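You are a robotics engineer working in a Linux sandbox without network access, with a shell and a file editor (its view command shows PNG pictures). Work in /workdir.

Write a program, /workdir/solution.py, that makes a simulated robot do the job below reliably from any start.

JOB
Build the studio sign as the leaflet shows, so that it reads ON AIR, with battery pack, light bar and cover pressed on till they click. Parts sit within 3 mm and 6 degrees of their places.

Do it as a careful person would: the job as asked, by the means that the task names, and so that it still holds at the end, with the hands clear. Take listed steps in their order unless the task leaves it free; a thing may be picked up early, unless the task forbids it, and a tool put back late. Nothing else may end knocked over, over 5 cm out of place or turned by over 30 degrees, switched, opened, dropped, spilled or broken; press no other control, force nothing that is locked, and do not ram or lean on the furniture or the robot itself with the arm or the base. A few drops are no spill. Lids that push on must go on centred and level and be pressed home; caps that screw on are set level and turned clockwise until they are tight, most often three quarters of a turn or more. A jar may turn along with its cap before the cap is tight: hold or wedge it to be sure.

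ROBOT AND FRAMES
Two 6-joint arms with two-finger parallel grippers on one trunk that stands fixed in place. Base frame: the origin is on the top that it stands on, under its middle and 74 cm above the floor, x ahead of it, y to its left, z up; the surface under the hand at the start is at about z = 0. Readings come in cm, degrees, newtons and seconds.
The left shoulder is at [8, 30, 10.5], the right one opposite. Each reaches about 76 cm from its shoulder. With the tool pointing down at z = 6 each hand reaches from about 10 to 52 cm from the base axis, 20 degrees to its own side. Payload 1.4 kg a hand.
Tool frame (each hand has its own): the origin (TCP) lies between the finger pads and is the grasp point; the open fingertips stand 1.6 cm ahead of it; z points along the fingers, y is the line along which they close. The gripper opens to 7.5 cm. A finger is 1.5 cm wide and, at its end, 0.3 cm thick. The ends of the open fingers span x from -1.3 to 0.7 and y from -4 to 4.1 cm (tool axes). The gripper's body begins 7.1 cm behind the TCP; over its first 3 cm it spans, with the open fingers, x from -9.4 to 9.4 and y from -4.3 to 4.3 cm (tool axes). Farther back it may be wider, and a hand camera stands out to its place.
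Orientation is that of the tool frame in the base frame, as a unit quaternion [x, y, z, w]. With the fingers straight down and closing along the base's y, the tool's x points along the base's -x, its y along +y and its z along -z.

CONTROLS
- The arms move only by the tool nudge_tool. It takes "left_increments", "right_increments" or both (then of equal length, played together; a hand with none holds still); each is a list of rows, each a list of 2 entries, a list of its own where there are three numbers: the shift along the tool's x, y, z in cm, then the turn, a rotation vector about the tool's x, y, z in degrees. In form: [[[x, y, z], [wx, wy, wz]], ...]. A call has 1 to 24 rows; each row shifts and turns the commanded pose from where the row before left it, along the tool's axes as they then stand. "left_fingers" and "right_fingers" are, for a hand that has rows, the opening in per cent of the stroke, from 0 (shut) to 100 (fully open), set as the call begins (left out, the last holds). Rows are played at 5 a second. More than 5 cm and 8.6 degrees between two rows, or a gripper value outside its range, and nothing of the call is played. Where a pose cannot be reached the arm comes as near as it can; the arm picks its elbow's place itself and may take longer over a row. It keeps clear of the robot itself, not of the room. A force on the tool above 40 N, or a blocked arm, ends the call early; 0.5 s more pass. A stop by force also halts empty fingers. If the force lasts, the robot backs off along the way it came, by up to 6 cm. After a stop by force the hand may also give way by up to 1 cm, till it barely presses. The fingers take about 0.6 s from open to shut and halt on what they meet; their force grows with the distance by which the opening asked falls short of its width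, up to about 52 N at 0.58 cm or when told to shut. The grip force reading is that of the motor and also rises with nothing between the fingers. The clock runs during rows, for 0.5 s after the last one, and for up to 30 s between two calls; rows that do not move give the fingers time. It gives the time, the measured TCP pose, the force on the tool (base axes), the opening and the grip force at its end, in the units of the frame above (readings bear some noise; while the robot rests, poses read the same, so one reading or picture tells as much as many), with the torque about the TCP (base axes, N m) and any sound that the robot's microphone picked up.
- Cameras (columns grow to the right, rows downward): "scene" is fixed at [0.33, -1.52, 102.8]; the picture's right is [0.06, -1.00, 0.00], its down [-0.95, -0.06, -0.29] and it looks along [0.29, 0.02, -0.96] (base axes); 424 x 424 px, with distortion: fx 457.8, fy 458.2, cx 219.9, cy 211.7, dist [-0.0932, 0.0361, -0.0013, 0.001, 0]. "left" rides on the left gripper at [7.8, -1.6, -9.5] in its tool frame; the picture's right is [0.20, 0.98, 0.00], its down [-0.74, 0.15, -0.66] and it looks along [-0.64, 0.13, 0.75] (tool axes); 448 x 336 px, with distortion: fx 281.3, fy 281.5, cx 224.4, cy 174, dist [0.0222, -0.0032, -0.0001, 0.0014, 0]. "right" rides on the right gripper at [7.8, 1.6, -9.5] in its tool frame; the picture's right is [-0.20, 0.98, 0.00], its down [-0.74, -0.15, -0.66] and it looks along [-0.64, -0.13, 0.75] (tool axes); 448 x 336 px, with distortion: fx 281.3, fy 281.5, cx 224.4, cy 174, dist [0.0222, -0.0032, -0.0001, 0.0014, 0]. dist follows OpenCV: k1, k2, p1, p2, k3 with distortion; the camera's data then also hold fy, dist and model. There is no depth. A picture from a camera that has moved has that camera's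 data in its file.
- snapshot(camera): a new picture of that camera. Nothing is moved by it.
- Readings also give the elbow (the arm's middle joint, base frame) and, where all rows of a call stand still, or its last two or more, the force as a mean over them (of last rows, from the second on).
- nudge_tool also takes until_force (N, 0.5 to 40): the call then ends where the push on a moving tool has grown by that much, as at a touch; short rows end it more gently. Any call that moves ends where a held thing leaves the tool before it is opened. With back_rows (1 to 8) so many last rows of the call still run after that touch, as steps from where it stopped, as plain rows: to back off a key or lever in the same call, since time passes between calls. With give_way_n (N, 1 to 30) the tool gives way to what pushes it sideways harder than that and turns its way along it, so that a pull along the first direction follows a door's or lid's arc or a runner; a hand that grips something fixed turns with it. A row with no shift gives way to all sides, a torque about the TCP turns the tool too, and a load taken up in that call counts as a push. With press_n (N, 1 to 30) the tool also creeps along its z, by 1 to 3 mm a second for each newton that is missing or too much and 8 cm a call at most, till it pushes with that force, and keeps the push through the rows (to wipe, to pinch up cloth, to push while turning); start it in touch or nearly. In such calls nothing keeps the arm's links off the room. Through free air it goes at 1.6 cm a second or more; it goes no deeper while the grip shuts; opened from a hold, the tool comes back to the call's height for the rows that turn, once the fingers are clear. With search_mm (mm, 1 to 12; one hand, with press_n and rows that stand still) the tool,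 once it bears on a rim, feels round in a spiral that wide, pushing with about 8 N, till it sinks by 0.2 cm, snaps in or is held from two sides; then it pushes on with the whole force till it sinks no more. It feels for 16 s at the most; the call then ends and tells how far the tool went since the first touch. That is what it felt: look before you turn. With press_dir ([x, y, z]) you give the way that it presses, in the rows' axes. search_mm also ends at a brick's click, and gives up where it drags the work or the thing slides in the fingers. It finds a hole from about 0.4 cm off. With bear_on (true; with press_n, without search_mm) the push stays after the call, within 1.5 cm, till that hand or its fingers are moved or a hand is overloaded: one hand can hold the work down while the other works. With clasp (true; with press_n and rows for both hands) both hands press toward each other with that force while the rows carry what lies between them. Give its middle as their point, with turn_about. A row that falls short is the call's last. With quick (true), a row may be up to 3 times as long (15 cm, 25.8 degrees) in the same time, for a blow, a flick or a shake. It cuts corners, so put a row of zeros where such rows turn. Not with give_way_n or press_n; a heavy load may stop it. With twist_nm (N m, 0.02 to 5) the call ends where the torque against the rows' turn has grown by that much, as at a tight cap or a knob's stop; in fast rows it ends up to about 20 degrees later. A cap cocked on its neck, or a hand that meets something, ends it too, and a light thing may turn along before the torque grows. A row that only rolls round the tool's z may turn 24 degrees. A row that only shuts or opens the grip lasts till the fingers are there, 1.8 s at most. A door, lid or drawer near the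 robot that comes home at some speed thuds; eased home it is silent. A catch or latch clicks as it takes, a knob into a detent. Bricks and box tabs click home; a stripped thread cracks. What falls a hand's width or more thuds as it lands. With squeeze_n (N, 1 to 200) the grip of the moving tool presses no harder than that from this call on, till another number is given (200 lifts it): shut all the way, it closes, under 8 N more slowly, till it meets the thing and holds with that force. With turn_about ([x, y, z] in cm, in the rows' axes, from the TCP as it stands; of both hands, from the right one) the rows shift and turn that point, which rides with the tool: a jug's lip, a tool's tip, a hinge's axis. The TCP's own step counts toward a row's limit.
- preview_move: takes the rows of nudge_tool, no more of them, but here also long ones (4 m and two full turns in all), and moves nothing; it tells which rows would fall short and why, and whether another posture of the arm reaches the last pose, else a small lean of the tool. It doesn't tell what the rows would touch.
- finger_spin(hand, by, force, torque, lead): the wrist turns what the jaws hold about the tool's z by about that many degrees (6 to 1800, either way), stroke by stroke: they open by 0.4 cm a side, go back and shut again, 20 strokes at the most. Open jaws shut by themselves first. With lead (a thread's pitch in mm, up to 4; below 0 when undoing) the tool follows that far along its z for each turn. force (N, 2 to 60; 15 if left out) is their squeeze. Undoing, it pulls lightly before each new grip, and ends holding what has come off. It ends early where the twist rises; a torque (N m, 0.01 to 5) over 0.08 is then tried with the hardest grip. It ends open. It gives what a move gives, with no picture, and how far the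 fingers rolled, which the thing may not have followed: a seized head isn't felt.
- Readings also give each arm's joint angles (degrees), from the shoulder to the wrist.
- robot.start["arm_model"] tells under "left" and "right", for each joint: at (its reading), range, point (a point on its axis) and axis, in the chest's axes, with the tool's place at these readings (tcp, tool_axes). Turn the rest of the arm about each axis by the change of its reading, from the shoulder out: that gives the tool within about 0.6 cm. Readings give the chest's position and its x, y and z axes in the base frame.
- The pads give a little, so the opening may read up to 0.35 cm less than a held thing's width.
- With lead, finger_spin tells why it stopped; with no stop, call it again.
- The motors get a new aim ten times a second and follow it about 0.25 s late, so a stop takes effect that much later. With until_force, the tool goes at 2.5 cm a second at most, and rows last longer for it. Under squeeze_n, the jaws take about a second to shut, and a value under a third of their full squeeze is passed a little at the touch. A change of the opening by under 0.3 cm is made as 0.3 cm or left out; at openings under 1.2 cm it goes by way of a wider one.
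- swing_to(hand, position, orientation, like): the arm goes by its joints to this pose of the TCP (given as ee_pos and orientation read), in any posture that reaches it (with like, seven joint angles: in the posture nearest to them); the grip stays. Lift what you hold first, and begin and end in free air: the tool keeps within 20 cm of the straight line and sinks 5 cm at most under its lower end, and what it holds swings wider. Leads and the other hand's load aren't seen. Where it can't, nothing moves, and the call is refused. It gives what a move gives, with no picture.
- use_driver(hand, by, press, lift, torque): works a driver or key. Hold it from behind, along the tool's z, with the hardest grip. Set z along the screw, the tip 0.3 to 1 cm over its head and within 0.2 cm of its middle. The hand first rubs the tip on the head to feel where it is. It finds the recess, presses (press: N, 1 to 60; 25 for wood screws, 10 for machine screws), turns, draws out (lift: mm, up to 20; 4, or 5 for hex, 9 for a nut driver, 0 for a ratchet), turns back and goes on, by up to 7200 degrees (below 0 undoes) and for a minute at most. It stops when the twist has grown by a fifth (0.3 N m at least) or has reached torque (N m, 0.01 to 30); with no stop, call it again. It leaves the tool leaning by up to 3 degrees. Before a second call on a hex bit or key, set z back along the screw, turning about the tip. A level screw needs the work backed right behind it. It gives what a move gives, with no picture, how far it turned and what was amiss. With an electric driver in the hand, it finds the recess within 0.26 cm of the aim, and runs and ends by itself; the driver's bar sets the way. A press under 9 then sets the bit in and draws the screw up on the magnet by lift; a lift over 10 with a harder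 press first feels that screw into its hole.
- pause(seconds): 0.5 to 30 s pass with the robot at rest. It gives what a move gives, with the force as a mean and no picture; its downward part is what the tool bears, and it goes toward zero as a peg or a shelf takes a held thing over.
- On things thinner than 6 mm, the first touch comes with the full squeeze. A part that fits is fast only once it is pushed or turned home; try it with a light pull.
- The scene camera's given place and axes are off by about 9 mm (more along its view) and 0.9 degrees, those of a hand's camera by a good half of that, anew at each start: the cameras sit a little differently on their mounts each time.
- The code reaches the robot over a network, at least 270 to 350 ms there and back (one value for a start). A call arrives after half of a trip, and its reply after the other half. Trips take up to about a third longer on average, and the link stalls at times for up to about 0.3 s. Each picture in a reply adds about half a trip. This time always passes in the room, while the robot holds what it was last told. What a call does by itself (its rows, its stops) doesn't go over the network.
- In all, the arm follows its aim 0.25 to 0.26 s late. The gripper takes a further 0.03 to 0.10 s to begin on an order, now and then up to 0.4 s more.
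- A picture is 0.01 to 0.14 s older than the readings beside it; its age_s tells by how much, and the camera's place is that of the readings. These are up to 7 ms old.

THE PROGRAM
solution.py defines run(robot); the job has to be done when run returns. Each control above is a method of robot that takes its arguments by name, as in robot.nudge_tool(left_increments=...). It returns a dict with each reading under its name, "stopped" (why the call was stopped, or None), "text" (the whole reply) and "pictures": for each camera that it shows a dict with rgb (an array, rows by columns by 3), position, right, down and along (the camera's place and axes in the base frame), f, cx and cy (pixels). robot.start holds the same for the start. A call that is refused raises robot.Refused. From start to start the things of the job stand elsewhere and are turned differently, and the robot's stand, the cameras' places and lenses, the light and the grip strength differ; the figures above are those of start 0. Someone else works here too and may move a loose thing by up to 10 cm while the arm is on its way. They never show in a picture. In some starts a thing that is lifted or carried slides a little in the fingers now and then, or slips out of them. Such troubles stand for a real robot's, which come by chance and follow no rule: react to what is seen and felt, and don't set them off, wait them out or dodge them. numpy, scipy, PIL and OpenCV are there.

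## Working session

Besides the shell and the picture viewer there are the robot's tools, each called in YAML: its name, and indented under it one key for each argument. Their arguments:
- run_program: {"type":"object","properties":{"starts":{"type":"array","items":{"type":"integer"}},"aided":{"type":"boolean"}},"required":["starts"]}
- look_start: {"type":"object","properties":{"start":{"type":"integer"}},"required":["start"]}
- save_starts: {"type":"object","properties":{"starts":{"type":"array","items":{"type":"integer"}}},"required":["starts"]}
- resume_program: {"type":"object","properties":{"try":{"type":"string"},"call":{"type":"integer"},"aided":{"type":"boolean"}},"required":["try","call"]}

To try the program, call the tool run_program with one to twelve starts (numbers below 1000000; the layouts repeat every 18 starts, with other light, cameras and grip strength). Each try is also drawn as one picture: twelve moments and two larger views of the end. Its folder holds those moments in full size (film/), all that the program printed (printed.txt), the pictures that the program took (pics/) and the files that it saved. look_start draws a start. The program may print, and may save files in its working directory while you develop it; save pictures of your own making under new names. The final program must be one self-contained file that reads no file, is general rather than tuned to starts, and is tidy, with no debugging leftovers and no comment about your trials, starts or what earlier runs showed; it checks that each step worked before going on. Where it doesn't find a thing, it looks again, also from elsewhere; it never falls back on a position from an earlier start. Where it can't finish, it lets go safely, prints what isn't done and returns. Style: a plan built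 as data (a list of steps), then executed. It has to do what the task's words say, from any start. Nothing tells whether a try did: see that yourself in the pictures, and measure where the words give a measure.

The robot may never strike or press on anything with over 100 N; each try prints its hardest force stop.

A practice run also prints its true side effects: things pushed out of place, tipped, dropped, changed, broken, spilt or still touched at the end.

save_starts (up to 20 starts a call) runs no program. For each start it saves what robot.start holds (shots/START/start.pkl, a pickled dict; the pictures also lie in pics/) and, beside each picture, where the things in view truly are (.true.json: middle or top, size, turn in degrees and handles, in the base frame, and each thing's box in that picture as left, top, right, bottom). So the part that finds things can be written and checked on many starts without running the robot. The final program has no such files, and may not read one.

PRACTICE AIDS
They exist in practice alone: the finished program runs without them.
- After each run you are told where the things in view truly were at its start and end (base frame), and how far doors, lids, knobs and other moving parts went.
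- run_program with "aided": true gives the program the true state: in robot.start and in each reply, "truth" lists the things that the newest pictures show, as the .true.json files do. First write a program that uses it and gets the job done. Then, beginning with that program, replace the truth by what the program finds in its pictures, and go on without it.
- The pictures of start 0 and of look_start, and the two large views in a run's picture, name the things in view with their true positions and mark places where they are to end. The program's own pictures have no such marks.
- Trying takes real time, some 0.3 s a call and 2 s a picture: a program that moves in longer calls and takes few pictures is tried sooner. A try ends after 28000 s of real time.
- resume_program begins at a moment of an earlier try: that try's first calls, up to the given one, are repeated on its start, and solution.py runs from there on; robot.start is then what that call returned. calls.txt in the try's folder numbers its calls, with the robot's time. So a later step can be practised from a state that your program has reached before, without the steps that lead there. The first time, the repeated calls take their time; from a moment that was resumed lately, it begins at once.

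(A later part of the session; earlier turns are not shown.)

```bash
cd /workdir; cat src/d_view.py src/e_hand.py src/f_space.py
```

```text
# ---------------------------------------------------------------- pictures

HEADINGS = 12


class View:
    """An undistorted picture with the pose of its camera (x right, y down, z along)."""

    def __init__(self, picture, camera):
        self.camera, self.f = camera, float(picture["f"])
        self.centre = np.array([picture["cx"], picture["cy"]], float)
        lens = np.array([[self.f, 0, picture["cx"]], [0, picture.get("fy", self.f), picture["cy"]], [0, 0, 1]])
        ideal = np.array([[self.f, 0, picture["cx"]], [0, self.f, picture["cy"]], [0, 0, 1]])
        rgb = np.asarray(picture["rgb"], np.float32)
        self.size = rgb.shape[1::-1]
        maps = cv2.initUndistortRectifyMap(lens, np.array(picture.get("dist", [0] * 5), float), None, ideal,
                                           self.size, cv2.CV_32FC1)
        self.rgb = cv2.GaussianBlur(cv2.remap(rgb, *maps, cv2.INTER_CUBIC, borderMode=cv2.BORDER_REPLICATE), (0, 0), 0.6)
        self.rgb = np.maximum(self.rgb, 0)
        tone = 25 * np.log(self.rgb + 40)
        grey = tone.mean(2, keepdims=True)
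        self.tone = grey + 2 * cv2.GaussianBlur(tone - grey, (0, 0), 0.5)
        self.frame = (maps[0] > 2) & (maps[0] < self.size[0] - 3) & (maps[1] > 2) & (maps[1] < self.size[1] - 3)
        self.frame[[0, 1, -2, -1]] = False
        self.frame[:, [0, 1, -2, -1]] = False
        self.free = self.frame
        u, _, v = np.linalg.svd(np.column_stack([picture["right"], picture["down"], picture["along"]]))
        self.T = pose(u @ v, picture["position"])
        self.ridge_maps, self.arm, self.fit = {}, None, 0

    def project(self, points):
        local = (np.asarray(points, float) - self.T[:3, 3]) @ self.T[:3, :3]
        depth = local[..., 2:]
        return np.where(depth > 1, self.centre + self.f * local[..., :2] / np.maximum(depth, 1), -1e4)

    def rays(self, pixels):
        flat = (np.asarray(pixels, float) - self.centre) / self.f
        return np.concatenate([flat, np.ones_like(flat[..., :1])], -1) @ self.T[:3, :3].T

    def at_height(self, pixels, z):
        rays = self.rays(pixels)
        return self.T[:3, 3] + rays * ((z - self.T[2, 3]) / np.minimum(rays[..., 2:], -1e-3))

    def lookup(self, image, pixels, *layer):
        """Nearest pixels of an image; its border stands for all that lies outside."""
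        u = np.clip(np.rint(pixels[..., 0]), 0, self.size[0] - 1).astype(np.intp)
        v = np.clip(np.rint(pixels[..., 1]), 0, self.size[1] - 1).astype(np.intp)
        return image[(v, u, *layer)]

    def sees(self, points):
        return self.lookup(self.free, self.project(points))

    def ridges(self, spread):
        """For each of HEADINGS normals, how near every pixel lies to an edge with that normal (0 to 1)."""
        if spread not in self.ridge_maps:
            gx = cv2.Sobel(self.tone, cv2.CV_32F, 1, 0, scale=1 / 8)
            gy = cv2.Sobel(self.tone, cv2.CV_32F, 0, 1, scale=1 / 8)
            xx, xy, yy = [cv2.GaussianBlur((a * b).sum(2), (0, 0), 0.6) for a, b in ((gx, gx), (gx, gy), (gy, gy))]
            strength = np.sqrt(np.hypot(xx - yy, 2 * xy))
            angle = 0.5 * np.arctan2(2 * xy, xx - yy)
            u, v = np.meshgrid(*[np.arange(n, dtype=np.float32) for n in self.size])
            crest = self.free & (strength > 0.7)
            for s in (-1, 1):
                crest &= strength >= cv2.remap(strength, u + s * np.cos(angle), v + s * np.sin(angle), cv2.INTER_LINEAR)
            weight = crest * np.minimum(1, strength / 2.5)
            maps = []
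            for k in range(HEADINGS):
                off = np.abs((angle - k * np.pi / HEADINGS + np.pi / 2) % np.pi - np.pi / 2)
                layer = (weight * np.clip(1.8 - off / 0.25, 0, 1)).astype(np.float32)
                maps.append(np.minimum(1, cv2.GaussianBlur(layer, (0, 0), spread) * 2.5 * spread))
            self.ridge_maps[spread] = np.array(maps)
        return self.ridge_maps[spread]

    def steps(self, pixels, normals, reach):
        """The colour steps along each normal, at every half pixel within reach: exact offset and strength (0 for none)."""
        offsets = np.arange(-reach - 1.5, reach + 1.51, 0.5)
        line = pixels[:, None] + offsets[:, None] * normals[:, None]
        sideways = (normals[:, ::-1] * (1, -1))[:, None]
        profile = sum(cv2.remap(self.tone, (line + k * sideways).astype(np.float32), None, cv2.INTER_LINEAR,
                                borderMode=cv2.BORDER_REPLICATE) for k in (-1, 0, 1)) / 3
        slope = np.linalg.norm(profile[:, 4:] + profile[:, 3:-1] - profile[:, 1:-3] - profile[:, :-4], axis=2) / 3
        before, middle, after = slope[:, :-2], slope[:, 1:-1], slope[:, 2:]
        crest = (middle >= before) & (middle > after) & (middle > 0.55) & self.lookup(self.free, line[:, 3:-3])
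        fine = 0.25 * (before - after) / np.minimum(before - 2 * middle + after, -1e-6)
        return offsets[3:-3] + np.clip(fine, -0.3, 0.3), crest * middle


def likeliest_steps(offsets, strengths, expected, reach):
    """For each expected offset, the likeliest step of every line: its offset and how far to trust it."""
    order = np.argsort(-strengths, axis=1)[:, :8]
    offsets, strengths = [np.take_along_axis(a, order, 1) for a in (offsets, strengths)]
    near = np.exp(-0.5 * ((offsets[:, None] - np.reshape(expected, (-1, 1))) / (0.6 * reach)) ** 2)
    best = (near * (strengths / (strengths + 2))[:, None]).argmax(2)
    return np.take_along_axis(offsets, best, 1), np.minimum(1, np.take_along_axis(strengths, best, 1) / 2.5)


def agreement(miss, trust):
    return trust * np.exp(-0.5 * (miss / 0.8) ** 2)


def visible_edges(view, shape, T, others=()):
    """Indices of the shape's edge samples that the view shows; others are (shape, pose) pairs that may hide them."""
    eye = view.T[:3, 3]
    ray = apply(inv(T), eye) - shape.points
    ray /= np.linalg.norm(ray, axis=1, keepdims=True)
    a, b = (ray * shape.face_a).sum(1), (ray * shape.face_b).sum(1)
    keep = np.where(shape.sharp, np.maximum(a, b) > 0.02, a * b <= 0) & (np.abs((ray * shape.tangents).sum(1)) < 0.97)
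    points = apply(T, shape.points)
    index = np.flatnonzero(keep & view.sees(points))
    for other, place in [(shape, T), *others]:
        if len(index):
            index = index[~other.hides(place, points[index], eye)]
    return index


def outline(view, points, tangents):
    """Pixels of edge points and the edges' normals in the picture."""
    pixels = view.project(points)
    along = view.project(points + 0.02 * tangents) - pixels
    along /= np.linalg.norm(along, axis=-1, keepdims=True) + 1e-12
    return pixels, along[..., ::-1] * (1, -1)


def pixel_jacobian(view, points, normals, pivot):
    """How far edge points move along their normals (pixels) for a shift (cm) and a turn (degrees) about pivot."""
    local = (points - view.T[:3, 3]) @ view.T[:3, :3]
    slope = np.column_stack([normals, -(normals * local[:, :2]).sum(1) / local[:, 2]]) * (view.f / local[:, 2:])
    slope = slope @ view.T[:3, :3].T
    return np.hstack([slope, np.radians(np.cross(points - pivot, slope))])


def edge_evidence(view, points, tangents, reach, pivot):
    """Normal equations for moving the edges onto the picture's steps, and which samples lie on one already."""
    if len(points) == 0:
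        return np.zeros((6, 6)), np.zeros(6), np.zeros(0)
    pixels, normals = outline(view, points, tangents)
    miss, trust = [a[:, 0] for a in likeliest_steps(*view.steps(pixels, normals, reach), 0, reach)]
    weight = trust / (1 + (miss / (0.3 * reach)) ** 2) ** 2
    J = pixel_jacobian(view, points, normals, pivot)
    return J.T @ (J * weight[:, None]), J.T @ (weight * miss), agreement(miss, trust)


def edge_samples(views, shape, T, others=(), motion=np.eye(4)):
    """For each view, the points and tangents of the edges (shape at T) that it shows once the shape has made the motion."""
    found = []
    for view in views:
        index = visible_edges(view, shape, motion @ T, others)
        found.append((view, apply(T, shape.points[index]), shape.tangents[index] @ T[:3, :3].T))
    return found


def moved(samples, motion):
    return [(view, apply(motion, points), tangents @ motion[:3, :3].T) for view, points, tangents in samples]


def fit_motion(samples, pivot, covariance, reaches, motion=np.eye(4)):
    """The likeliest motion that lays edge samples on their pictures' steps, its normal equations and each sample's fit."""
    prior = np.linalg.inv(covariance)
    for reach in reaches:
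        evidence = [edge_evidence(*sample, reach, pivot) for sample in moved(samples, motion)]
        H, g = sum(e[0] for e in evidence), sum(e[1] for e in evidence)
        so_far = untwist(motion, pivot)
        motion = twist(np.linalg.solve(H + prior, g - prior @ so_far), pivot) @ motion
    return motion, H, g + H @ so_far, np.concatenate([e[2] for e in evidence])


def twists(steps, pivot):
    """The motions of many steps at once."""
    motions = np.tile(np.eye(4), (len(steps), 1, 1))
    motions[:, :3, :3] = Rotation.from_rotvec(steps[:, 3:], degrees=True).as_matrix()
    motions[:, :3, 3] = steps[:, :3] + pivot - motions[:, :3, :3] @ pivot
    return motions


def ridge_score(view, points, tangents, motions, spread):
    """Mean edge response of the points under each of many small motions."""
    _, normals = outline(view, points, tangents)
    heading = np.rint(np.arctan2(normals[:, 1], normals[:, 0]) / np.pi * HEADINGS).astype(np.intp) % HEADINGS
    points = np.vstack([points.T, np.ones(len(points))]).astype(np.float32)
    scores = []
    for some in np.array_split(motions, 1 + len(motions) // 2000):
        local = (inv(view.T) @ some)[:, :3].astype(np.float32) @ points
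        scale = view.f / np.maximum(local[:, 2], 1)
        u = np.clip(local[:, 0] * scale + float(view.centre[0] + 0.5), 0, view.size[0] - 1).astype(np.intp)
        v = np.clip(local[:, 1] * scale + float(view.centre[1] + 0.5), 0, view.size[1] - 1).astype(np.intp)
        scores.append(view.ridges(spread)[heading, v, u].mean(1))
    return np.concatenate(scores)


def likely_motions(samples, pivot, covariance, pixels):
    """Searches the motions that the covariance allows, up to about so many pixels; gives the best few and the grid's step."""
    samples = [(view, p[::1 + len(p) // 250], t[::1 + len(p) // 250]) for view, p, t in samples if len(p)]
    root = np.linalg.cholesky(covariance)
    J = np.vstack([pixel_jacobian(view, p, outline(view, p, t)[1], pivot) for view, p, t in samples]) @ root
    _, sigma, axes = np.linalg.svd(J / math.sqrt(len(J)), full_matrices=False)
    sigma = np.maximum(sigma, 1e-9)
    reach = np.minimum(3.4 * sigma, pixels)
    step = 1.5
    while np.prod(2 * (reach // step) + 1) > 160000:
        step *= 1.1
    grid = lattice(*[np.arange(-(r // step), r // step + 1) for r in reach])
    grid = grid[np.linalg.norm(grid * step / reach, axis=1) <= 1]
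    motions = twists((grid * step / sigma) @ axes @ root.T, pivot)
    score = sum(len(p) * ridge_score(view, p, t, motions, round(step)) for view, p, t in samples) / len(J)
    score -= 0.003 * ((grid * step / sigma) ** 2).sum(1)
    best = []
    while len(best) < 4 + step and score.max() > -1:
        best.append(motions[score.argmax()])
        score[np.abs(grid - grid[score.argmax()]).max(1) <= 1] = -1
    return best, step


def slid_motions(samples, motion, covariance):
    """Long edges fit anywhere along themselves: gives the motions slid along them that suit the other edges best."""
    tangents = np.vstack([t for _, _, t in samples])
    found = []
    for along in np.linalg.eigh(tangents.T @ tangents)[1].T[1:]:
        across = moved([(view, p[keep], t[keep]) for view, p, t in samples
                        for keep in [np.abs(t @ along) < 0.8] if keep.any()], motion)
        along = motion[:3, :3] @ along
        reach = min(4.0, 4 * math.sqrt(along @ covariance[:3, :3] @ along))
        slides = np.array([shift(s * along) for s in np.arange(-reach, reach, 0.04)])
        if across and reach > 0.15:
            score = sum(len(p) * ridge_score(view, p, t, slides, 1) for view, p, t in across)
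            if np.linalg.norm(slides[score.argmax(), :3, 3]) > 0.1:
                found.append(slides[score.argmax()] @ motion)
    return found


def polished_motion(samples, pivot, covariance, motion, count=300, reach=12):
    """Neighbouring edges offer many fits a pixel or two apart: runs a crowd of linear fits and gives the best."""
    lines = [(view, p, *outline(view, p, t)) for view, p, t in moved(samples, motion) if len(p)]
    J = np.vstack([pixel_jacobian(view, p, normals, pivot) for view, p, _, normals in lines])
    steps = [np.vstack(a) for a in zip(*[view.steps(pixels, normals, reach) for view, _, pixels, normals in lines])]
    offsets, trusts = [a.astype(np.float32).ravel() for a in likeliest_steps(*steps, np.arange(-reach, reach + 0.1, 0.5), 2)]
    middles = np.arange(len(J)) * (4 * reach + 1) + 2 * reach
    prior, so_far = np.linalg.inv(covariance), untwist(motion, pivot)
    crowd = np.vstack([np.random.default_rng(len(J)).multivariate_normal(
        np.zeros(6), np.linalg.inv(prior / 2 + J.T @ J / len(J) / pixels ** 2), count // 3) for pixels in (0.4, 0.8, 1.4)])
    J, outer = J.astype(np.float32), (J[:, :, None] * J[:, None]).reshape(-1, 36).astype(np.float32)
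    for scale in (1.6, 1.3, 1.0, 0.8, 0.7, 0.7, None):
        slid = crowd.astype(np.float32) @ J.T
        index = middles + np.clip(np.rint(2 * slid), -2 * reach, 2 * reach).astype(np.intp)
        miss, trust, pull = offsets[index] - slid, trusts[index], (crowd + so_far) @ prior
        if scale:
            weight = trust / (1 + (miss / scale) ** 2) ** 2
            crowd += np.linalg.solve((weight @ outer).reshape(-1, 6, 6) + prior, ((weight * miss) @ J - pull)[..., None])[..., 0]
    return twist(crowd[(agreement(miss, trust).sum(1) - 0.5 * (pull * (crowd + so_far)).sum(1)).argmax()], pivot) @ motion


def match_edges(sampler, pivot, covariance):
    """The motion that best lays a model on its pictures, and the samples with their fit (0 to 1).

    The sampler gives the edges that show after a motion. A coarse search is followed by finer ones round its result.
    """
    prior = np.linalg.inv(covariance)

    def merit(fit):
        step = untwist(fit[0], pivot)
        return fit[3].sum() - 0.5 * step @ prior @ step

    def fitted(starts, reaches):
        return [fit_motion(samples, pivot, covariance, reaches, start) for start in starts]

    motion, samples, coarse = np.eye(4), sampler(np.eye(4)), True
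    for pixels in (200, 12, 12, 12, 12):
        if sum(len(points) for _, points, _ in samples) < 12:
            return motion, samples, np.zeros(1)
        best = stay = fitted([motion], (2, 2))[0]
        if coarse:
            starts, step = likely_motions(moved(samples, motion), pivot, covariance, pixels)
            best = max([best] + fitted([start @ motion for start in starts],
                                       [r for r in (8, 8, 6, 6, 4, 4) if r <= 2.7 * step] + [3, 2, 2]), key=merit)
            coarse = step > 2.5
        best = max([best] + fitted(slid_motions(samples, best[0], covariance), (3, 3, 2, 2)), key=merit)
        best = max([best] + fitted([polished_motion(samples, pivot, covariance, best[0])], (2, 2)), key=merit)
        motion, samples = best[0], sampler(best[0])
        if merit(best) - merit(stay) < 0.01 * len(best[3]) and not coarse:
            break
    motion, _, _, fit = fitted([motion], (2, 2))[0]
    return motion, samples, fit if len(fit) >= 12 else np.zeros(1)


def cover(view, hulls, grow):
    """The pixels covered by convex bodies, each given by its corners."""
    mask = np.zeros(view.size[::-1], np.uint8)
    for hull in hulls:
        hull = np.asarray(hull, float)
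        depth = (hull - view.T[:3, 3]) @ view.T[:3, 2] - 1.1
        cuts = [a + (b - a) * da / (da - db) for a, da in zip(hull, depth) for b, db in zip(hull, depth) if da > 0 > db]
        if depth.max() > 0:
            pixels = view.project(np.vstack([hull[depth > 0], *cuts]))
            corners = cv2.convexHull(np.rint(np.clip(pixels, -3e4, 3e4) * 8).astype(np.int32))
            cv2.fillConvexPoly(mask, corners, 1, shift=3)
    return cv2.dilate(mask, cv2.getStructuringElement(cv2.MORPH_ELLIPSE, (2 * grow + 1,) * 2)) > 0


# ---------------------------------------------------------------- the gripper as its own camera sees it

STROKE = 7.5
FINGER = {"tip out": (0.53, 0.26, 1.67), "tip in": (0.48, 0.0, 1.62), "tip far": (-0.78, -0.03, 1.5),
          "knee": (0.54, 0.75, -1.09), "flank": (0.545, 1.62, -3.17), "shoulder": (0.54, 2.1, -4.29),
          "root in": (0.66, 0.35, -6.05), "root far": (-7.49, 0.37, -6.05),
          "heel": (0.54, 2.5, -5.3), "root out": (0.66, 2.65, -6.2)}
FINGER_HULLS = (("tip out", "tip in", "tip far", "knee", "root in", "root far"),
                ("knee", "flank", "shoulder", "heel", "root out", "root in", "root far"))


def nominal_mount(side):
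    s = SIDE[side]
    u, _, v = np.linalg.svd([[0.2029 * s, -0.7387, -0.6428], [0.9792, 0.153 * s, 0.1332 * s], [0, -0.6564, 0.7544]])
    return pose(u @ v, (7.79, -1.61 * s, -9.49))


def finger_point(name, sign, opening):
    x, y, z = FINGER[name]
    return np.array([x, sign * (y + opening / 2), z])


def finger_outline(mount, opening):
    """Points and tangents (tool frame) on the silhouette of both fingers."""
    points, tangents = [], []
    for sign in (-1, 1):
        lines = [("tip out", "knee", 7, 1), ("knee", "flank", 7, 1), ("flank", "shoulder", 7, 1),
                 ("tip out", "tip in", 2, 1)]
        beyond = sign * mount[1, 3] - opening / 2
        if beyond < -0.6:
            lines += [("tip in", "tip far", 3, 1), ("tip far", "root far", 14, 0.62)]
        if beyond > 0.5:
            lines += [("tip in", "root in", 12, 0.82)]
        for a, b, n, share in lines:
            a, b = finger_point(a, sign, opening), finger_point(b, sign, opening)
            points += [a + (b - a) * share * (i + 1) / (n + 1) for i in range(n)]
            tangents += [unit(b - a)] * n
    return np.array(points), np.array(tangents)


def finger_hulls(opening):
    return [[finger_point(name, sign, opening) for name in names] for sign in (-1, 1) for names in FINGER_HULLS]


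def gripper_mask(view, mount, opening):
    """The pixels that the camera's own gripper covers."""
    hulls = finger_hulls(opening)
    hulls += [lattice((front, -6), span, (-6.05, -8.5))
              for front, span in ((0.66, (opening / 2 - 3.6, opening / 2 + 2.6)), (-1.2, (-opening / 2 - 2.7, 4)))]
    return cover(view, [apply(view.T @ inv(mount), hull) for hull in hulls], 3)


def fit_mount(side, shots):
    """The camera's true pose in the tool frame, from (view, opening) pairs that show the fingers, and its merit."""
    mount = nominal_mount(side)
    for view, _ in shots:
        view.T = mount
    samples = [(view, *finger_outline(mount, opening)) for view, opening in shots]
    motion, _, fit = match_edges(lambda _: samples, mount[:3, 3], 0.5 ** 2 * np.eye(6))
    return inv(motion) @ mount, fit.mean()


# ---------------------------------------------------------------- free space

def finger_balls():
    """Balls (x, y from the pad outward, z, radius) that fill one finger."""
    balls = []
    for z in (1.45, 1.0, 0.5, -0.1, -0.8, -1.6, -2.5, -3.6, -4.9):
        inner = np.interp(z, (-6.05, 1.62), (0.36, 0))
        r = (np.interp(z, (-6.2, -4.29, -1.09, 1.67), (2.75, 2.1, 0.75, 0.26)) - inner) / 2
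        near, far = 0.58 - r, np.interp(z, (-6.05, 1.5), (-7.9, -0.8)) + r
        balls += [(x, inner + r, z, r) for x in np.linspace(far, near, math.ceil((near - far) / (0.35 + r)) + 1)]
    return np.array(balls)


FINGER_BALLS = finger_balls()
BODY_BALLS = np.array([(x, y, -7.9, 1.8) for x in (-7.7, -5.3, -2.9, -0.6) for y in (-2.7, 0, 2.7)]
                      + [(-4.4, 0, z, 3.9) for z in (-11, -14, -17)] + [(x, 0, -12, 1.7) for x in (0.5, 3, 5.5)])


def gripper_balls(mount, opening):
    outward = FINGER_BALLS + (0, opening / 2, 0, 0)
    camera = np.append(mount[:3, 3] - mount[:3, 2], 2.6)
    return np.vstack([outward, outward * (1, -1, 1, 1), BODY_BALLS, camera])


def gripper_boxes(T, mount, opening):
    return [box((-9.9, -5, -9.6), (1.4, 5, -5.8), T), box((-8.2, -3.8, -19), (-0.6, 3.8, -9), T),
            box((-1, -1.7, -13.7), (7.2, 1.7, -10.3), T), box((-2.4, -2.4, -3.6), (2.4, 2.4, 1.2), T @ mount)] + [
        box((far, -wide, z - 2.6), (0.6, wide, z), T) for z, far, wide in
        ((1.7, -3.2, opening / 2 + 0.75), (-0.9, -5.6, opening / 2 + 1.8), (-3.5, -8, opening / 2 + 2.7))]


def link_boxes(chain):
    across = np.cross(Z, chain[2] - chain[0] + 1e-6)
    return [box((-r, -r, -r), (r, r, np.linalg.norm(b - a) + r), pose(tool_axes(b - a, across), a))
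            for a, b, r in zip([chain[0] * (1, 1, 0), *chain], chain, (5, 4.5, 5, 4, 3.5))]


def link_balls(chain):
    """Balls along the upper arm, the forearm and the wrist, for chains as forward gives them."""
    shoulder, elbow, pitch, wrist, motor = np.moveaxis(chain, -2, 0)
    centres = [shoulder + s * (elbow - shoulder) for s in (0.25, 0.5, 0.75)]
    centres += [elbow + s * (pitch - elbow) for s in (0, 0.2, 0.4, 0.6, 0.8)] + [pitch, wrist, motor]
    return np.stack(centres, -2), np.array([5, 5, 5, 6, 6, 5.5, 5, 5, 5, 4.5, 4.2])


def shell_balls(shape):
    """Small balls all over a shape's bounding box."""
    r = min(0.45, (shape.high - shape.low).min() / 2)
    axes = [np.linspace(a + r, b - r, math.ceil((b - a - 2 * r) / 1.1) + 1) for a, b in zip(shape.low, shape.high)]
    centres = lattice(*axes)
    return np.column_stack([centres, np.full(len(centres), r)])


def box(low, high, T=None):
    """An obstacle: its centre's pose and its half sizes."""
    low, high = np.array(low, float), np.array(high, float)
    return (np.eye(4) if T is None else T) @ shift((low + high) / 2), (high - low) / 2


def clearance(centres, radii, boxes, enough=4.0, table=0.0):
    """For each set of balls (n, k, 3), the least gap to the table and the boxes, up to enough."""
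    n, k = centres.shape[:2]
    flat = centres.reshape(-1, 3).astype(np.float32)
    radii = np.tile(radii, n).astype(np.float32)
    bottom = flat[:, 2] - radii
    gaps = np.minimum(bottom - table, enough)
    slack = radii + enough
    for T, half in boxes:
        extent = np.abs(T[:3, :3]) @ half
        near = np.flatnonzero(bottom < T[2, 3] + extent[2] + enough)
        for axis in (1, 0):
            near = near[np.abs(flat[near, axis] - T[axis, 3]) < extent[axis] + slack[near]]
        if len(near):
            beyond = np.abs((flat[near] - T[:3, 3]) @ T[:3, :3]) - half
            distance = np.linalg.norm(np.maximum(beyond, 0), axis=1) + np.minimum(beyond.max(1), 0)
            gaps[near] = np.minimum(gaps[near], distance - radii[near])
    return gaps.reshape(n, k).min(1)


def ball_gap(a, b):
    """The least gap between two sets of balls (rows of x, y, z, radius)."""
    return (cdist(a[:, :3], b[:, :3]) - a[:, 3:] - b[:, 3]).min()


def carried(T, balls):
    return np.column_stack([apply(T, balls[:, :3]), balls[:, 3]])


def screened(boxes, points, eye):
    """Which of the points the boxes hide from the eye."""
    hidden = np.zeros(len(points), bool)
    for T, half in boxes:
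        start = (points - T[:3, 3]) @ T[:3, :3]
        ray = (eye - points) @ T[:3, :3] + 1e-9
        a, b = (-half - start) / ray, (half - start) / ray
        hidden |= np.maximum(np.minimum(a, b).max(1), 0) < np.minimum(np.maximum(a, b).min(1), 1)
    return hidden


JOINT_LEVER = np.array([0.7, 0.7, 0.6, 0.45, 0.35, 0.25])


def joint_line(a, b, step=1.0):
    """Postures from a to b, so close that nothing on the arm moves much more than step between them."""
    n = max(1, math.ceil(np.linalg.norm((b - a) * JOINT_LEVER) / step))
    return a + np.linspace(0, 1, n + 1)[1:, None] * (b - a)


def find_path(start, goal, is_free, rounds=600):
    """Corners of a free path in joint space (two trees grown toward each other), or None."""
    def passable(a, b):
        line = joint_line(a, b)
        return is_free(line[::-5]).all() and is_free(line).all()

    if passable(start, goal):
        return [start, goal]
    chance = np.random.default_rng(1)
    trees = [([start], [-1]), ([goal], [-1])]

    def grow(tree, aim):
        nodes, parents = tree
        nearest = int(np.linalg.norm((np.array(nodes) - aim) * JOINT_LEVER, axis=1).argmin())
        line = joint_line(nodes[nearest], aim)
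        free = is_free(line)
        reached = len(line) if free.all() else int(free.argmin()) - 1
        if reached <= 0:
            return False
        nodes.append(line[reached - 1])
        parents.append(nearest)
        return free.all()

    def branch(tree):
        nodes, parents = tree
        i, found = len(nodes) - 1, []
        while i >= 0:
            found.append(nodes[i])
            i = parents[i]
        return found

    for k in range(rounds):
        first, second = trees[k % 2], trees[1 - k % 2]
        stray = min(1.0, 0.3 + k / 40) * (chance.normal(size=6) * (20, 15, 20, 20, 20, 30) - (0, 15, 25, 10, 0, 0))
        if k > 30 and k % 3 == 0:
            first, second = sorted(trees, key=lambda tree: len(tree[0]))
            aim = first[0][chance.integers(len(first[0]))] + stray * chance.random()
        else:
            aim = start + chance.random() * (goal - start) + stray * (1 + (k > 200))
        grow(first, np.clip(aim, JOINT_LOW + 3, JOINT_HIGH - 3))
        if grow(second, first[0][-1]):
            path = branch(trees[0])[::-1] + branch(trees[1])[1:]
            short = [path[0]]
            i = 0
            while i < len(path) - 1:
                i = next((j for j in range(len(path) - 1, i + 1, -1) if passable(path[i], path[j])), i + 1)
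                short.append(path[i])
            return short
    return None
```

```bash
cd /workdir; cat src/g_arm.py src/h_world.py
```

```text
# ---------------------------------------------------------------- arms

class Trouble(Exception):
    """Something did not go as planned; the step may be tried again."""


BACKLASH = np.array([0.175, 0.1, 0.05, 0.07, 0.14, 0.05])


class Calibration:
    """A Kalman filter over where the robot stands on the site and how far each joint is off its reading.

    Its state: the stand (x, y, turn), then for each arm six lasting offsets and six that fade as the arm moves.
    """

    LASTING = {"left": slice(3, 9), "right": slice(15, 21)}
    FADING = {"left": slice(9, 15), "right": slice(21, 27)}
    WANDER, FADE_TRAVEL = 0.3, 35.0
    MODEL_ERROR = np.diag([0.01, 0.01, 0.01, 0.03, 0.03, 0.03]) ** 2

    def __init__(self, stand):
        self.stand = stand
        self.state = np.zeros(27)
        self.covariance = np.diag([1.2, 1.2, 1.0] + ([1.6, 1.0, 1.0, 2.7, 2.5, 2.7] + [self.WANDER] * 6) * 2) ** 2

    def forget(self, side):
        self.covariance[self.LASTING[side], self.LASTING[side]] += np.eye(6)

    def base(self):
        return shift(*self.state[:2], 0) @ pose(rot(Z, self.state[2])) @ self.stand

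    def offsets(self, side):
        return self.state[self.LASTING[side]] + self.state[self.FADING[side]]

    def forward(self, side, q):
        T, chain = forward(side, q + self.offsets(side))
        return self.base() @ T, apply(self.base(), chain)

    def inverse(self, side, T):
        return inverse(side, inv(self.base()) @ T) - self.offsets(side)

    def moved(self, side, change):
        keep = np.ones(27)
        keep[self.FADING[side]] = math.exp(-np.linalg.norm(change * JOINT_LEVER) / self.FADE_TRAVEL)
        self.state *= keep
        self.covariance = self.covariance * np.outer(keep, keep) + np.diag((1 - keep ** 2) * self.WANDER ** 2)
        self.covariance[self.FADING[side], self.FADING[side]] += np.diag(np.minimum(np.abs(change), BACKLASH) ** 2 / 4)

    def jacobian(self, side, q, pivot):
        """The hand's twist about pivot for a change of the state."""
        J = np.zeros((6, 27))
        J[:2, :2] = np.eye(2)
        J[:, 2] = np.append(np.radians(np.cross(Z, pivot - (*self.state[:2], 0))), Z)
        T = self.forward(side, np.vstack([q, q + 0.01 * np.eye(6)]))[0]
        J[:, self.LASTING[side]] = J[:, self.FADING[side]] = np.column_stack(
            [untwist(A @ inv(T[0]), pivot) for A in T[1:]]) / 0.01
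        return J

    def uncertainty(self, side, q, pivot):
        J = self.jacobian(side, q, pivot)
        return J @ self.covariance @ J.T + self.MODEL_ERROR

    def learn(self, side, q, pivot, H, g):
        """Takes in normal equations for the hand's twist about pivot."""
        J = self.jacobian(side, q, pivot)
        expected = H + H @ self.uncertainty(side, q, pivot) @ H + 1e-3 * np.eye(6)
        self.covariance = self.covariance * np.clip(g @ np.linalg.solve(expected, g) / 15, 1, 6)
        soften = np.linalg.inv(np.eye(6) + H @ self.MODEL_ERROR)
        self.covariance = np.linalg.inv(np.linalg.inv(self.covariance) + J.T @ soften @ H @ J)
        self.state += self.covariance @ J.T @ soften @ g


STILL = [[0, 0, 0], [0, 0, 0]]
JOINT_STIFFNESS = np.array([1.4, 1.4, 1.4, 0.175, 0.175, 0.175])
JOINT_JITTER = np.array([0.08, 0.25, 0.2, 0.14, 0.14, 0.14])


def friction_band(q):
    return np.array([0.36, max(0.5, 0.031 * wrist_radius(q)), 1.0, 0.74, 0.76, 0.68])


class Arm:
    """One arm. Its joints stick until the command leads them by a certain band, so every move adds that lead."""

    def __init__(self, robot, side, calibration):
        self.robot, self.side, self.calibration = robot, side, calibration
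        self.mount = nominal_mount(side)
        self.part, self.hold, self.grasp, self.hitch = None, None, None, None
        self.clicked = False
        self.lead, self.heading, self.bias = np.zeros((3, 6))
        self.q = np.delete(robot.start[side + "_joint angles"], 2)
        self.read(robot.start)

    def band(self):
        return friction_band(self.q) + BACKLASH

    def drag(self, T):
        """The joints' friction (N) against lowering the tool from a pose."""
        above, below = self.joints(np.array([T, shift(0, 0, -0.1) @ T]))
        return 1000 * np.radians(np.abs(above - below)) @ (friction_band(above) * JOINT_STIFFNESS)

    def note(self, motors):
        """Takes in the motors' angles; the links follow them with some play."""
        q = np.clip(self.q, motors - BACKLASH, motors + BACKLASH)
        self.calibration.moved(self.side, q - self.q)
        self.lead = self.lead - (q - self.q)
        self.q = q

    def read(self, reply):
        self.reply = reply
        q = np.delete(reply[self.side + "_joint angles"], 2)
        T = pose(Rotation.from_quat(reply[self.side + "_orientation"]).as_matrix(), reply[self.side + "_ee_pos"])
        weight = np.array([4, 4, 4, 0.5, 0.5, 0.5])
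        A = weight[:, None] * joint_jacobian(self.side, q)
        miss = weight * untwist(T @ inv(forward(self.side, q)[0]), T[:3, 3])
        self.note(q + np.linalg.solve(A.T @ A + np.eye(6), A.T @ miss))
        self.opening = reply[self.side + "_opening"]

    def pose(self):
        return self.calibration.forward(self.side, self.q)[0]

    def joints(self, T):
        return self.calibration.inverse(self.side, T)

    def nudge(self, rows, opening=None, **options):
        if opening is not None:
            options[self.side + "_fingers"] = float(np.clip(100 * opening / STROKE, 0, 100))
        self.read(self.robot.nudge_tool(**{self.side + "_increments": rows}, **options))
        self.hitch = self.reply["stopped"] or ("out of reach" if "out of reach" in self.reply["text"] else None)
        if self.hitch:
            self.lead, self.heading = np.zeros(6), np.zeros(6)
        self.clicked = self.clicked or any(sound in str(self.reply.get("heard")) for sound in ("snap", "click"))
        if self.part is not None and ("left the tool" in (self.hitch or "")
                                      or self.opening < self.grasp.width - min(0.8, 0.6 * self.grasp.width)):
            part, self.part = self.part, None
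            part.lose(self.pose() @ self.hold)
            raise Trouble(f"the {part.name} slipped out of the {self.side} hand")

    def command(self, aims, **options):
        """Plays rows that take the joints' command through the aims; tells whether all of them were played."""
        dense = [self.q + self.lead]
        for aim in aims:
            distance, angle = gap(*forward(self.side, np.array([dense[-1], aim]))[0])
            dense += list(np.linspace(dense[-1], aim, 1 + max(1, math.ceil(max(distance / 4.7, angle / 8.2))))[1:])
        for batch in np.array_split(np.arange(1, len(dense)), math.ceil((len(dense) - 1) / 24)):
            T = forward(self.side, np.array(dense[batch[0] - 1:batch[-1] + 1]))[0]
            steps = [inv(A) @ B for A, B in zip(T, T[1:])]
            self.lead = self.lead + dense[batch[-1]] - dense[batch[0] - 1]
            self.nudge([[S[:3, 3].tolist(), rotvec(S[:3, :3]).tolist()] for S in steps], **options)
            if self.hitch:
                return False
        return True

    def follow(self, postures, touching=False, bias=None):
        """Takes the joints through the postures; a bias makes the tool bear on what it touches.

        In free air, whatever lead remains is known to be the band.
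        """
        aims, before, band = [], self.q + self.bias * (bias is not None), self.band()
        self.bias = np.zeros(6) if bias is None else bias
        for q in np.array(postures) + self.bias:
            self.heading = np.where(np.abs(q - before) > 0.01, np.sign(q - before), self.heading)
            aims.append(q + self.heading * band)
            before = q
        done = self.command(aims + aims[-1:])
        if not touching and bias is None:
            self.lead = self.heading * self.band()
        return done

    def sweep(self, corners, speed=3.2, **options):
        """Runs along a path in joint space, starting and ending gently."""
        line = np.vstack([self.q] + [joint_line(a, b, 0.5) for a, b in zip([self.q] + corners[1:], corners[1:])])
        T = forward(self.side, line)[0]
        cost = [max(d / speed, a / (2.1 * speed), 1e-6) for d, a in (gap(A, B) for A, B in zip(T, T[1:]))]
        clock = np.append(0, np.cumsum(cost))
        n = math.ceil(clock[-1] + 2.5)
        pace = np.minimum(np.minimum(np.arange(1, n + 1) / 2, np.arange(n, 0, -1) / 3.5), 1)
        ticks = np.cumsum(pace) / pace.sum() * clock[-1]
        return self.follow(np.column_stack([np.interp(ticks, clock, joint) for joint in line.T]), **options)

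    def slide(self, *goals, step=0.7, start=None, **options):
        """Takes the tool along straight lines."""
        tools = [self.pose() if start is None else start]
        for goal in goals:
            distance, angle = gap(tools[-1], goal)
            n = max(1, math.ceil(max(distance / step, angle / (4 * step))))
            tools += [blend(tools[-1], goal, (i + 1) / n) for i in range(n)]
        postures = self.joints(np.array(tools[1:]))
        if leeway(postures).min() < -2:
            raise Trouble("a straight move is out of reach")
        if not self.follow(postures, **options):
            raise Trouble(f"the {self.side} arm was stopped: {self.hitch}")

    def settle(self, goal, points, tolerance, tries=5):
        """Brings points (tool frame) to where the goal pose has them, moving as few joints as will do."""
        for attempt in range(tries + 1):
            T = self.calibration.forward(self.side, np.vstack([self.q, self.q + 0.01 * np.eye(6)]))[0]
            places = np.array([apply(A, points).ravel() for A in T])
            miss = apply(goal, points).ravel() - places[0]
            error = np.linalg.norm(miss.reshape(-1, 3), axis=1).max()
            if error < tolerance or attempt == tries:
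                return error
            J = (places[1:] - places[0]).T / 0.01
            options = []
            for used in lattice(*[(0, 1)] * 6)[1:]:
                change = np.linalg.lstsq(J * used, miss, rcond=None)[0] * used
                jitter = JOINT_JITTER * used * np.where(change * self.heading > 0, 0.6, 1)
                options.append((((miss - J @ change) ** 2).sum() + ((J * jitter) ** 2).sum(), change))
            self.follow([self.q + min(options, key=lambda option: option[0])[1]])

    def jacobian(self, point):
        return self.calibration.jacobian(self.side, self.q, apply(self.pose(), point))[:, Calibration.LASTING[self.side]]

    def bias_for(self, point, force):
        """The lead of the joints' command that makes a point (tool frame) bear with a force (N)."""
        return np.degrees(np.array(force) @ self.jacobian(point)[:3] / 100) / JOINT_STIFFNESS

    def push(self, point, forces):
        """Bears on what the tool touches at a point (tool frame) with each of the forces (N) in turn."""
        yielding = np.linalg.solve(self.jacobian(point), np.append(unit(np.sum(forces, 0)), (0, 0, 0)))
        self.heading = np.zeros(6)
        leads = self.bias_for(point, forces) + np.clip(2 * yielding, -1, 1) * self.band()
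        return self.command(np.clip(self.q + leads, JOINT_LOW - 2, JOINT_HIGH + 2))

    def relax(self):
        self.heading = np.zeros(6)
        self.command([self.q + self.lead / 2, self.q])

    def fingers(self, opening, **options):
        self.nudge([STILL], opening, **options)

    def boxes(self, q=None):
        """The arm as obstacles."""
        T, chain = self.calibration.forward(self.side, self.q if q is None else q)
        return gripper_boxes(T, self.mount, self.opening) + link_boxes(chain)


# ---------------------------------------------------------------- the work space and travel through it

BOARD = box((-BOARD_HALF[0], -BOARD_HALF[1], -1), (*BOARD_HALF, BOARD_TOP))
PLINTH = box((PLINTH_X - PLINTH_HALF[0], -PLINTH_HALF[1], 0), (PLINTH_X + PLINTH_HALF[0], PLINTH_HALF[1], PLINTH_TOP))
PANEL_CLIPS, COVER_RESTS = shift(0, -18.3, BOARD_TOP), shift(0, -29.5, 1.4)
HOLDERS = ([box((-0.76, -0.99, 0), (0.76, 0.99, POST_TOP), shift(PANEL_X, s * 11.81, 0)) for s in (-1, 1)]
           + [box((-0.34, -0.34, 0), (0.34, 0.34, PIN_TOP), shift(PANEL_X, s * PIN_Y, 0)) for s in (-1, 1)]
           + [box((-1.21, -2.31, BOARD_TOP), (1.21, 2.31, SOCKET_TOP), shift(x, y, 0)) for x, y in SOCKETS]
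           + [box((x - 0.9, -1.3, 0), (x + 0.9, 1.3, 2), PANEL_CLIPS) for x in (-7.5, 7.5)]
           + [box((x - 0.6, -3.1, -0.8), (x + 0.6, 3.1, 0), COVER_RESTS) for x in (-9, 9)])
LEAFLET, LEAFLET_HALF = pose(rot(Y, 27), (16, 0, 0)), 21
NEIGHBOURS = [box((36, -150, 0), (50, 150, 100)), box((7.3, 37, 0), (18, 120, 7.5)), box((14, 52, 0), (40, 120, 28)),
              box((-16, -62, 0), (14, -38, 15))]
FEET = [box((-5.5, -5.5, 0), (5.5, 5.5, 1)), box((-4, -4, 0), (4, 4, 6))] + [
    box((2, y - 10.5, 0), (10, y + 10.5, 1)) for y in (-FOOT_Y, FOOT_Y)]
MAST = box((-2.5, -2.5, 0), (2.5, 2.5, 120))
PARKED = np.array([-80.0, -18, 96, 78, 90, 0])
ABOVE_LOOSE_THINGS = 8.0


class World:
    """The arms, the parts and all that stands in the way, in the frame of the site."""

    def __init__(self, robot, parts):
        self.calibration = Calibration(np.eye(4))
        self.arms = {side: Arm(robot, side, self.calibration) for side in SIDE}
        self.parts = {part.name: part for part in parts}
        self.surroundings = []
        self.fancy, self.chance = np.zeros(3), np.random.default_rng(0)

    def think_again(self, failures):
        """After a failure other directions come into favour, so that the same thing is not simply tried again."""
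        self.fancy = min(failures, 3) * unit(self.chance.normal(size=3))

    def disfavour(self, directions):
        return np.linalg.norm(self.fancy) - directions @ self.fancy

    def other(self, arm):
        return self.arms["left" if arm.side == "right" else "right"]

    def free_arms(self):
        return [arm for arm in self.arms.values() if arm.part is None]

    def on_bench(self, point):
        """Tells whether a point lies on the stretch of the table between the robot and the wall."""
        return apply(inv(self.calibration.base()), point)[0] > 0 and point[0] < 32 and abs(point[1]) < 58

    def holder(self, part):
        return next((arm for arm in self.arms.values() if arm.part is part), None)

    def standing(self, skip=()):
        """The parts whose places are known and that no hand holds."""
        return [part for part in self.parts.values() if part.pose is not None and not self.holder(part) and part not in skip]

    def obstacles(self, skip=()):
        base = self.calibration.base()
        return ([BOARD, PLINTH] + HOLDERS + self.surroundings + [(base @ T, half) for T, half in FEET + [MAST]]
                + [(part.pose @ T, half) for part in self.standing(skip) for T, half in part.boxes])

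    def rooted(self, arm):
        """What an arm leaves in the way even when it is parked, with the berth that the robot gives it."""
        return [(T, half + 1.2) for T, half in arm.boxes(PARKED)[7:10]]

    def balls(self, arm, postures, opening, load=None):
        """Centres and radii of the balls that fill the hand, its load (balls in the tool frame) and the arm."""
        T, chain = self.calibration.forward(arm.side, postures)
        hand = gripper_balls(arm.mount, opening)
        hand = hand if load is None else np.vstack([hand, load])
        links, radii = link_balls(chain)
        centres = hand[:, :3] @ T[:, :3, :3].transpose(0, 2, 1) + T[:, None, :3, 3]
        return np.concatenate([centres, links], 1), np.append(hand[:, 3], radii), T

    def own_clearance(self, arm, centres, radii):
        """The gap between a hand and its own arm's foot and upper arm."""
        hand, upper = centres[:, :-11], centres[:, -11:-8]
        foot = apply(self.calibration.base(), [(FOOT_X, SIDE[arm.side] * FOOT_Y, z) for z in (3, 9)])
        own = np.concatenate([upper, np.broadcast_to(foot, (len(centres), 2, 3))], 1)
        return (np.linalg.norm(hand[:, :, None] - own[:, None], axis=3) - radii[:-11, None] - 6).min((1, 2))

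    def room(self, arm, postures, opening, obstacles, load=None):
        centres, radii, _ = self.balls(arm, postures, opening, load)
        return np.minimum(clearance(centres, radii, obstacles, 6), self.own_clearance(arm, centres, radii))

    def margin(self, arm, q):
        spread = self.calibration.uncertainty(arm.side, q, self.calibration.forward(arm.side, q)[0][:3, 3])
        return 1.3 + 1.3 * math.sqrt(np.linalg.eigvalsh(spread[:3, :3])[-1])

    def load(self, arm):
        if arm.part is None:
            return None
        return carried(arm.hold, arm.part.balls)

    def route(self, arm, goal):
        """A path that keeps its distance and, but for its ends, stays above the loose things; None if there is none."""
        other = self.other(arm)
        obstacles, load = self.obstacles() + other.boxes(), self.load(arm)
        if self.room(arm, goal[None], arm.opening, self.obstacles() + other.boxes()[7:], load)[0] < -0.3:
            return None
        if other.part is not None:
            obstacles += [(other.pose() @ other.hold @ T, half) for T, half in other.part.boxes]
        margin = self.margin(arm, goal)

        def measure(postures):
            centres, radii, T = self.balls(arm, postures, arm.opening, load)
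            room = np.minimum(clearance(centres, radii, obstacles, margin + 0.1), self.own_clearance(arm, centres, radii))
            return room, (centres[..., 2] - radii).min(1), T[:, :3, 3]

        ends = np.array([arm.q, goal])
        end_room, end_low, end_place = measure(ends)

        def is_free(postures):
            room, low, place = measure(postures)
            away = np.linalg.norm((postures[:, None] - ends) * JOINT_LEVER, axis=2)
            aside = np.linalg.norm((place[:, None] - end_place)[..., :2], axis=2)
            return ((leeway(postures) >= min(2, leeway(ends).min() - 1))
                    & (room >= np.minimum(margin, (end_room - 0.15 + 0.15 * away).min(1)))
                    & (low >= np.minimum(ABOVE_LOOSE_THINGS, (end_low - 1.5 + 0.7 * aside).min(1))))

        return find_path(arm.q, goal, is_free)

    def way(self, arm, goal, make_way=2):
        """A path to a posture, or None. The arms make way for each other if they must, so many times at most."""
        if leeway(goal) < -2:
            return None
        other = self.other(arm)
        may_move = make_way and np.abs(other.q - PARKED).max() > 5
        centres, radii, _ = self.balls(arm, goal[None], arm.opening, self.load(arm))
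        crowded = may_move and clearance(centres, radii, other.boxes(), table=-math.inf)[0] < 4
        path = None if crowded else self.route(arm, goal)
        if path is None and may_move:
            self.travel(other, PARKED, make_way - 1)
            path = self.route(arm, goal)
        return path

    def go_along(self, arm, path):
        if not arm.sweep(path, 3.4 if arm.part is None else 2.6):
            raise Trouble(f"the {arm.side} arm was stopped on its way: {arm.hitch}")

    def travel(self, arm, goal, make_way=2):
        path = self.way(arm, goal, make_way)
        if path is None:
            raise Trouble(f"no free way for the {arm.side} arm")
        self.go_along(arm, path)

    def park(self):
        for arm in self.arms.values():
            if np.abs(arm.q - PARKED).max() > 5:
                self.travel(arm, PARKED)
```

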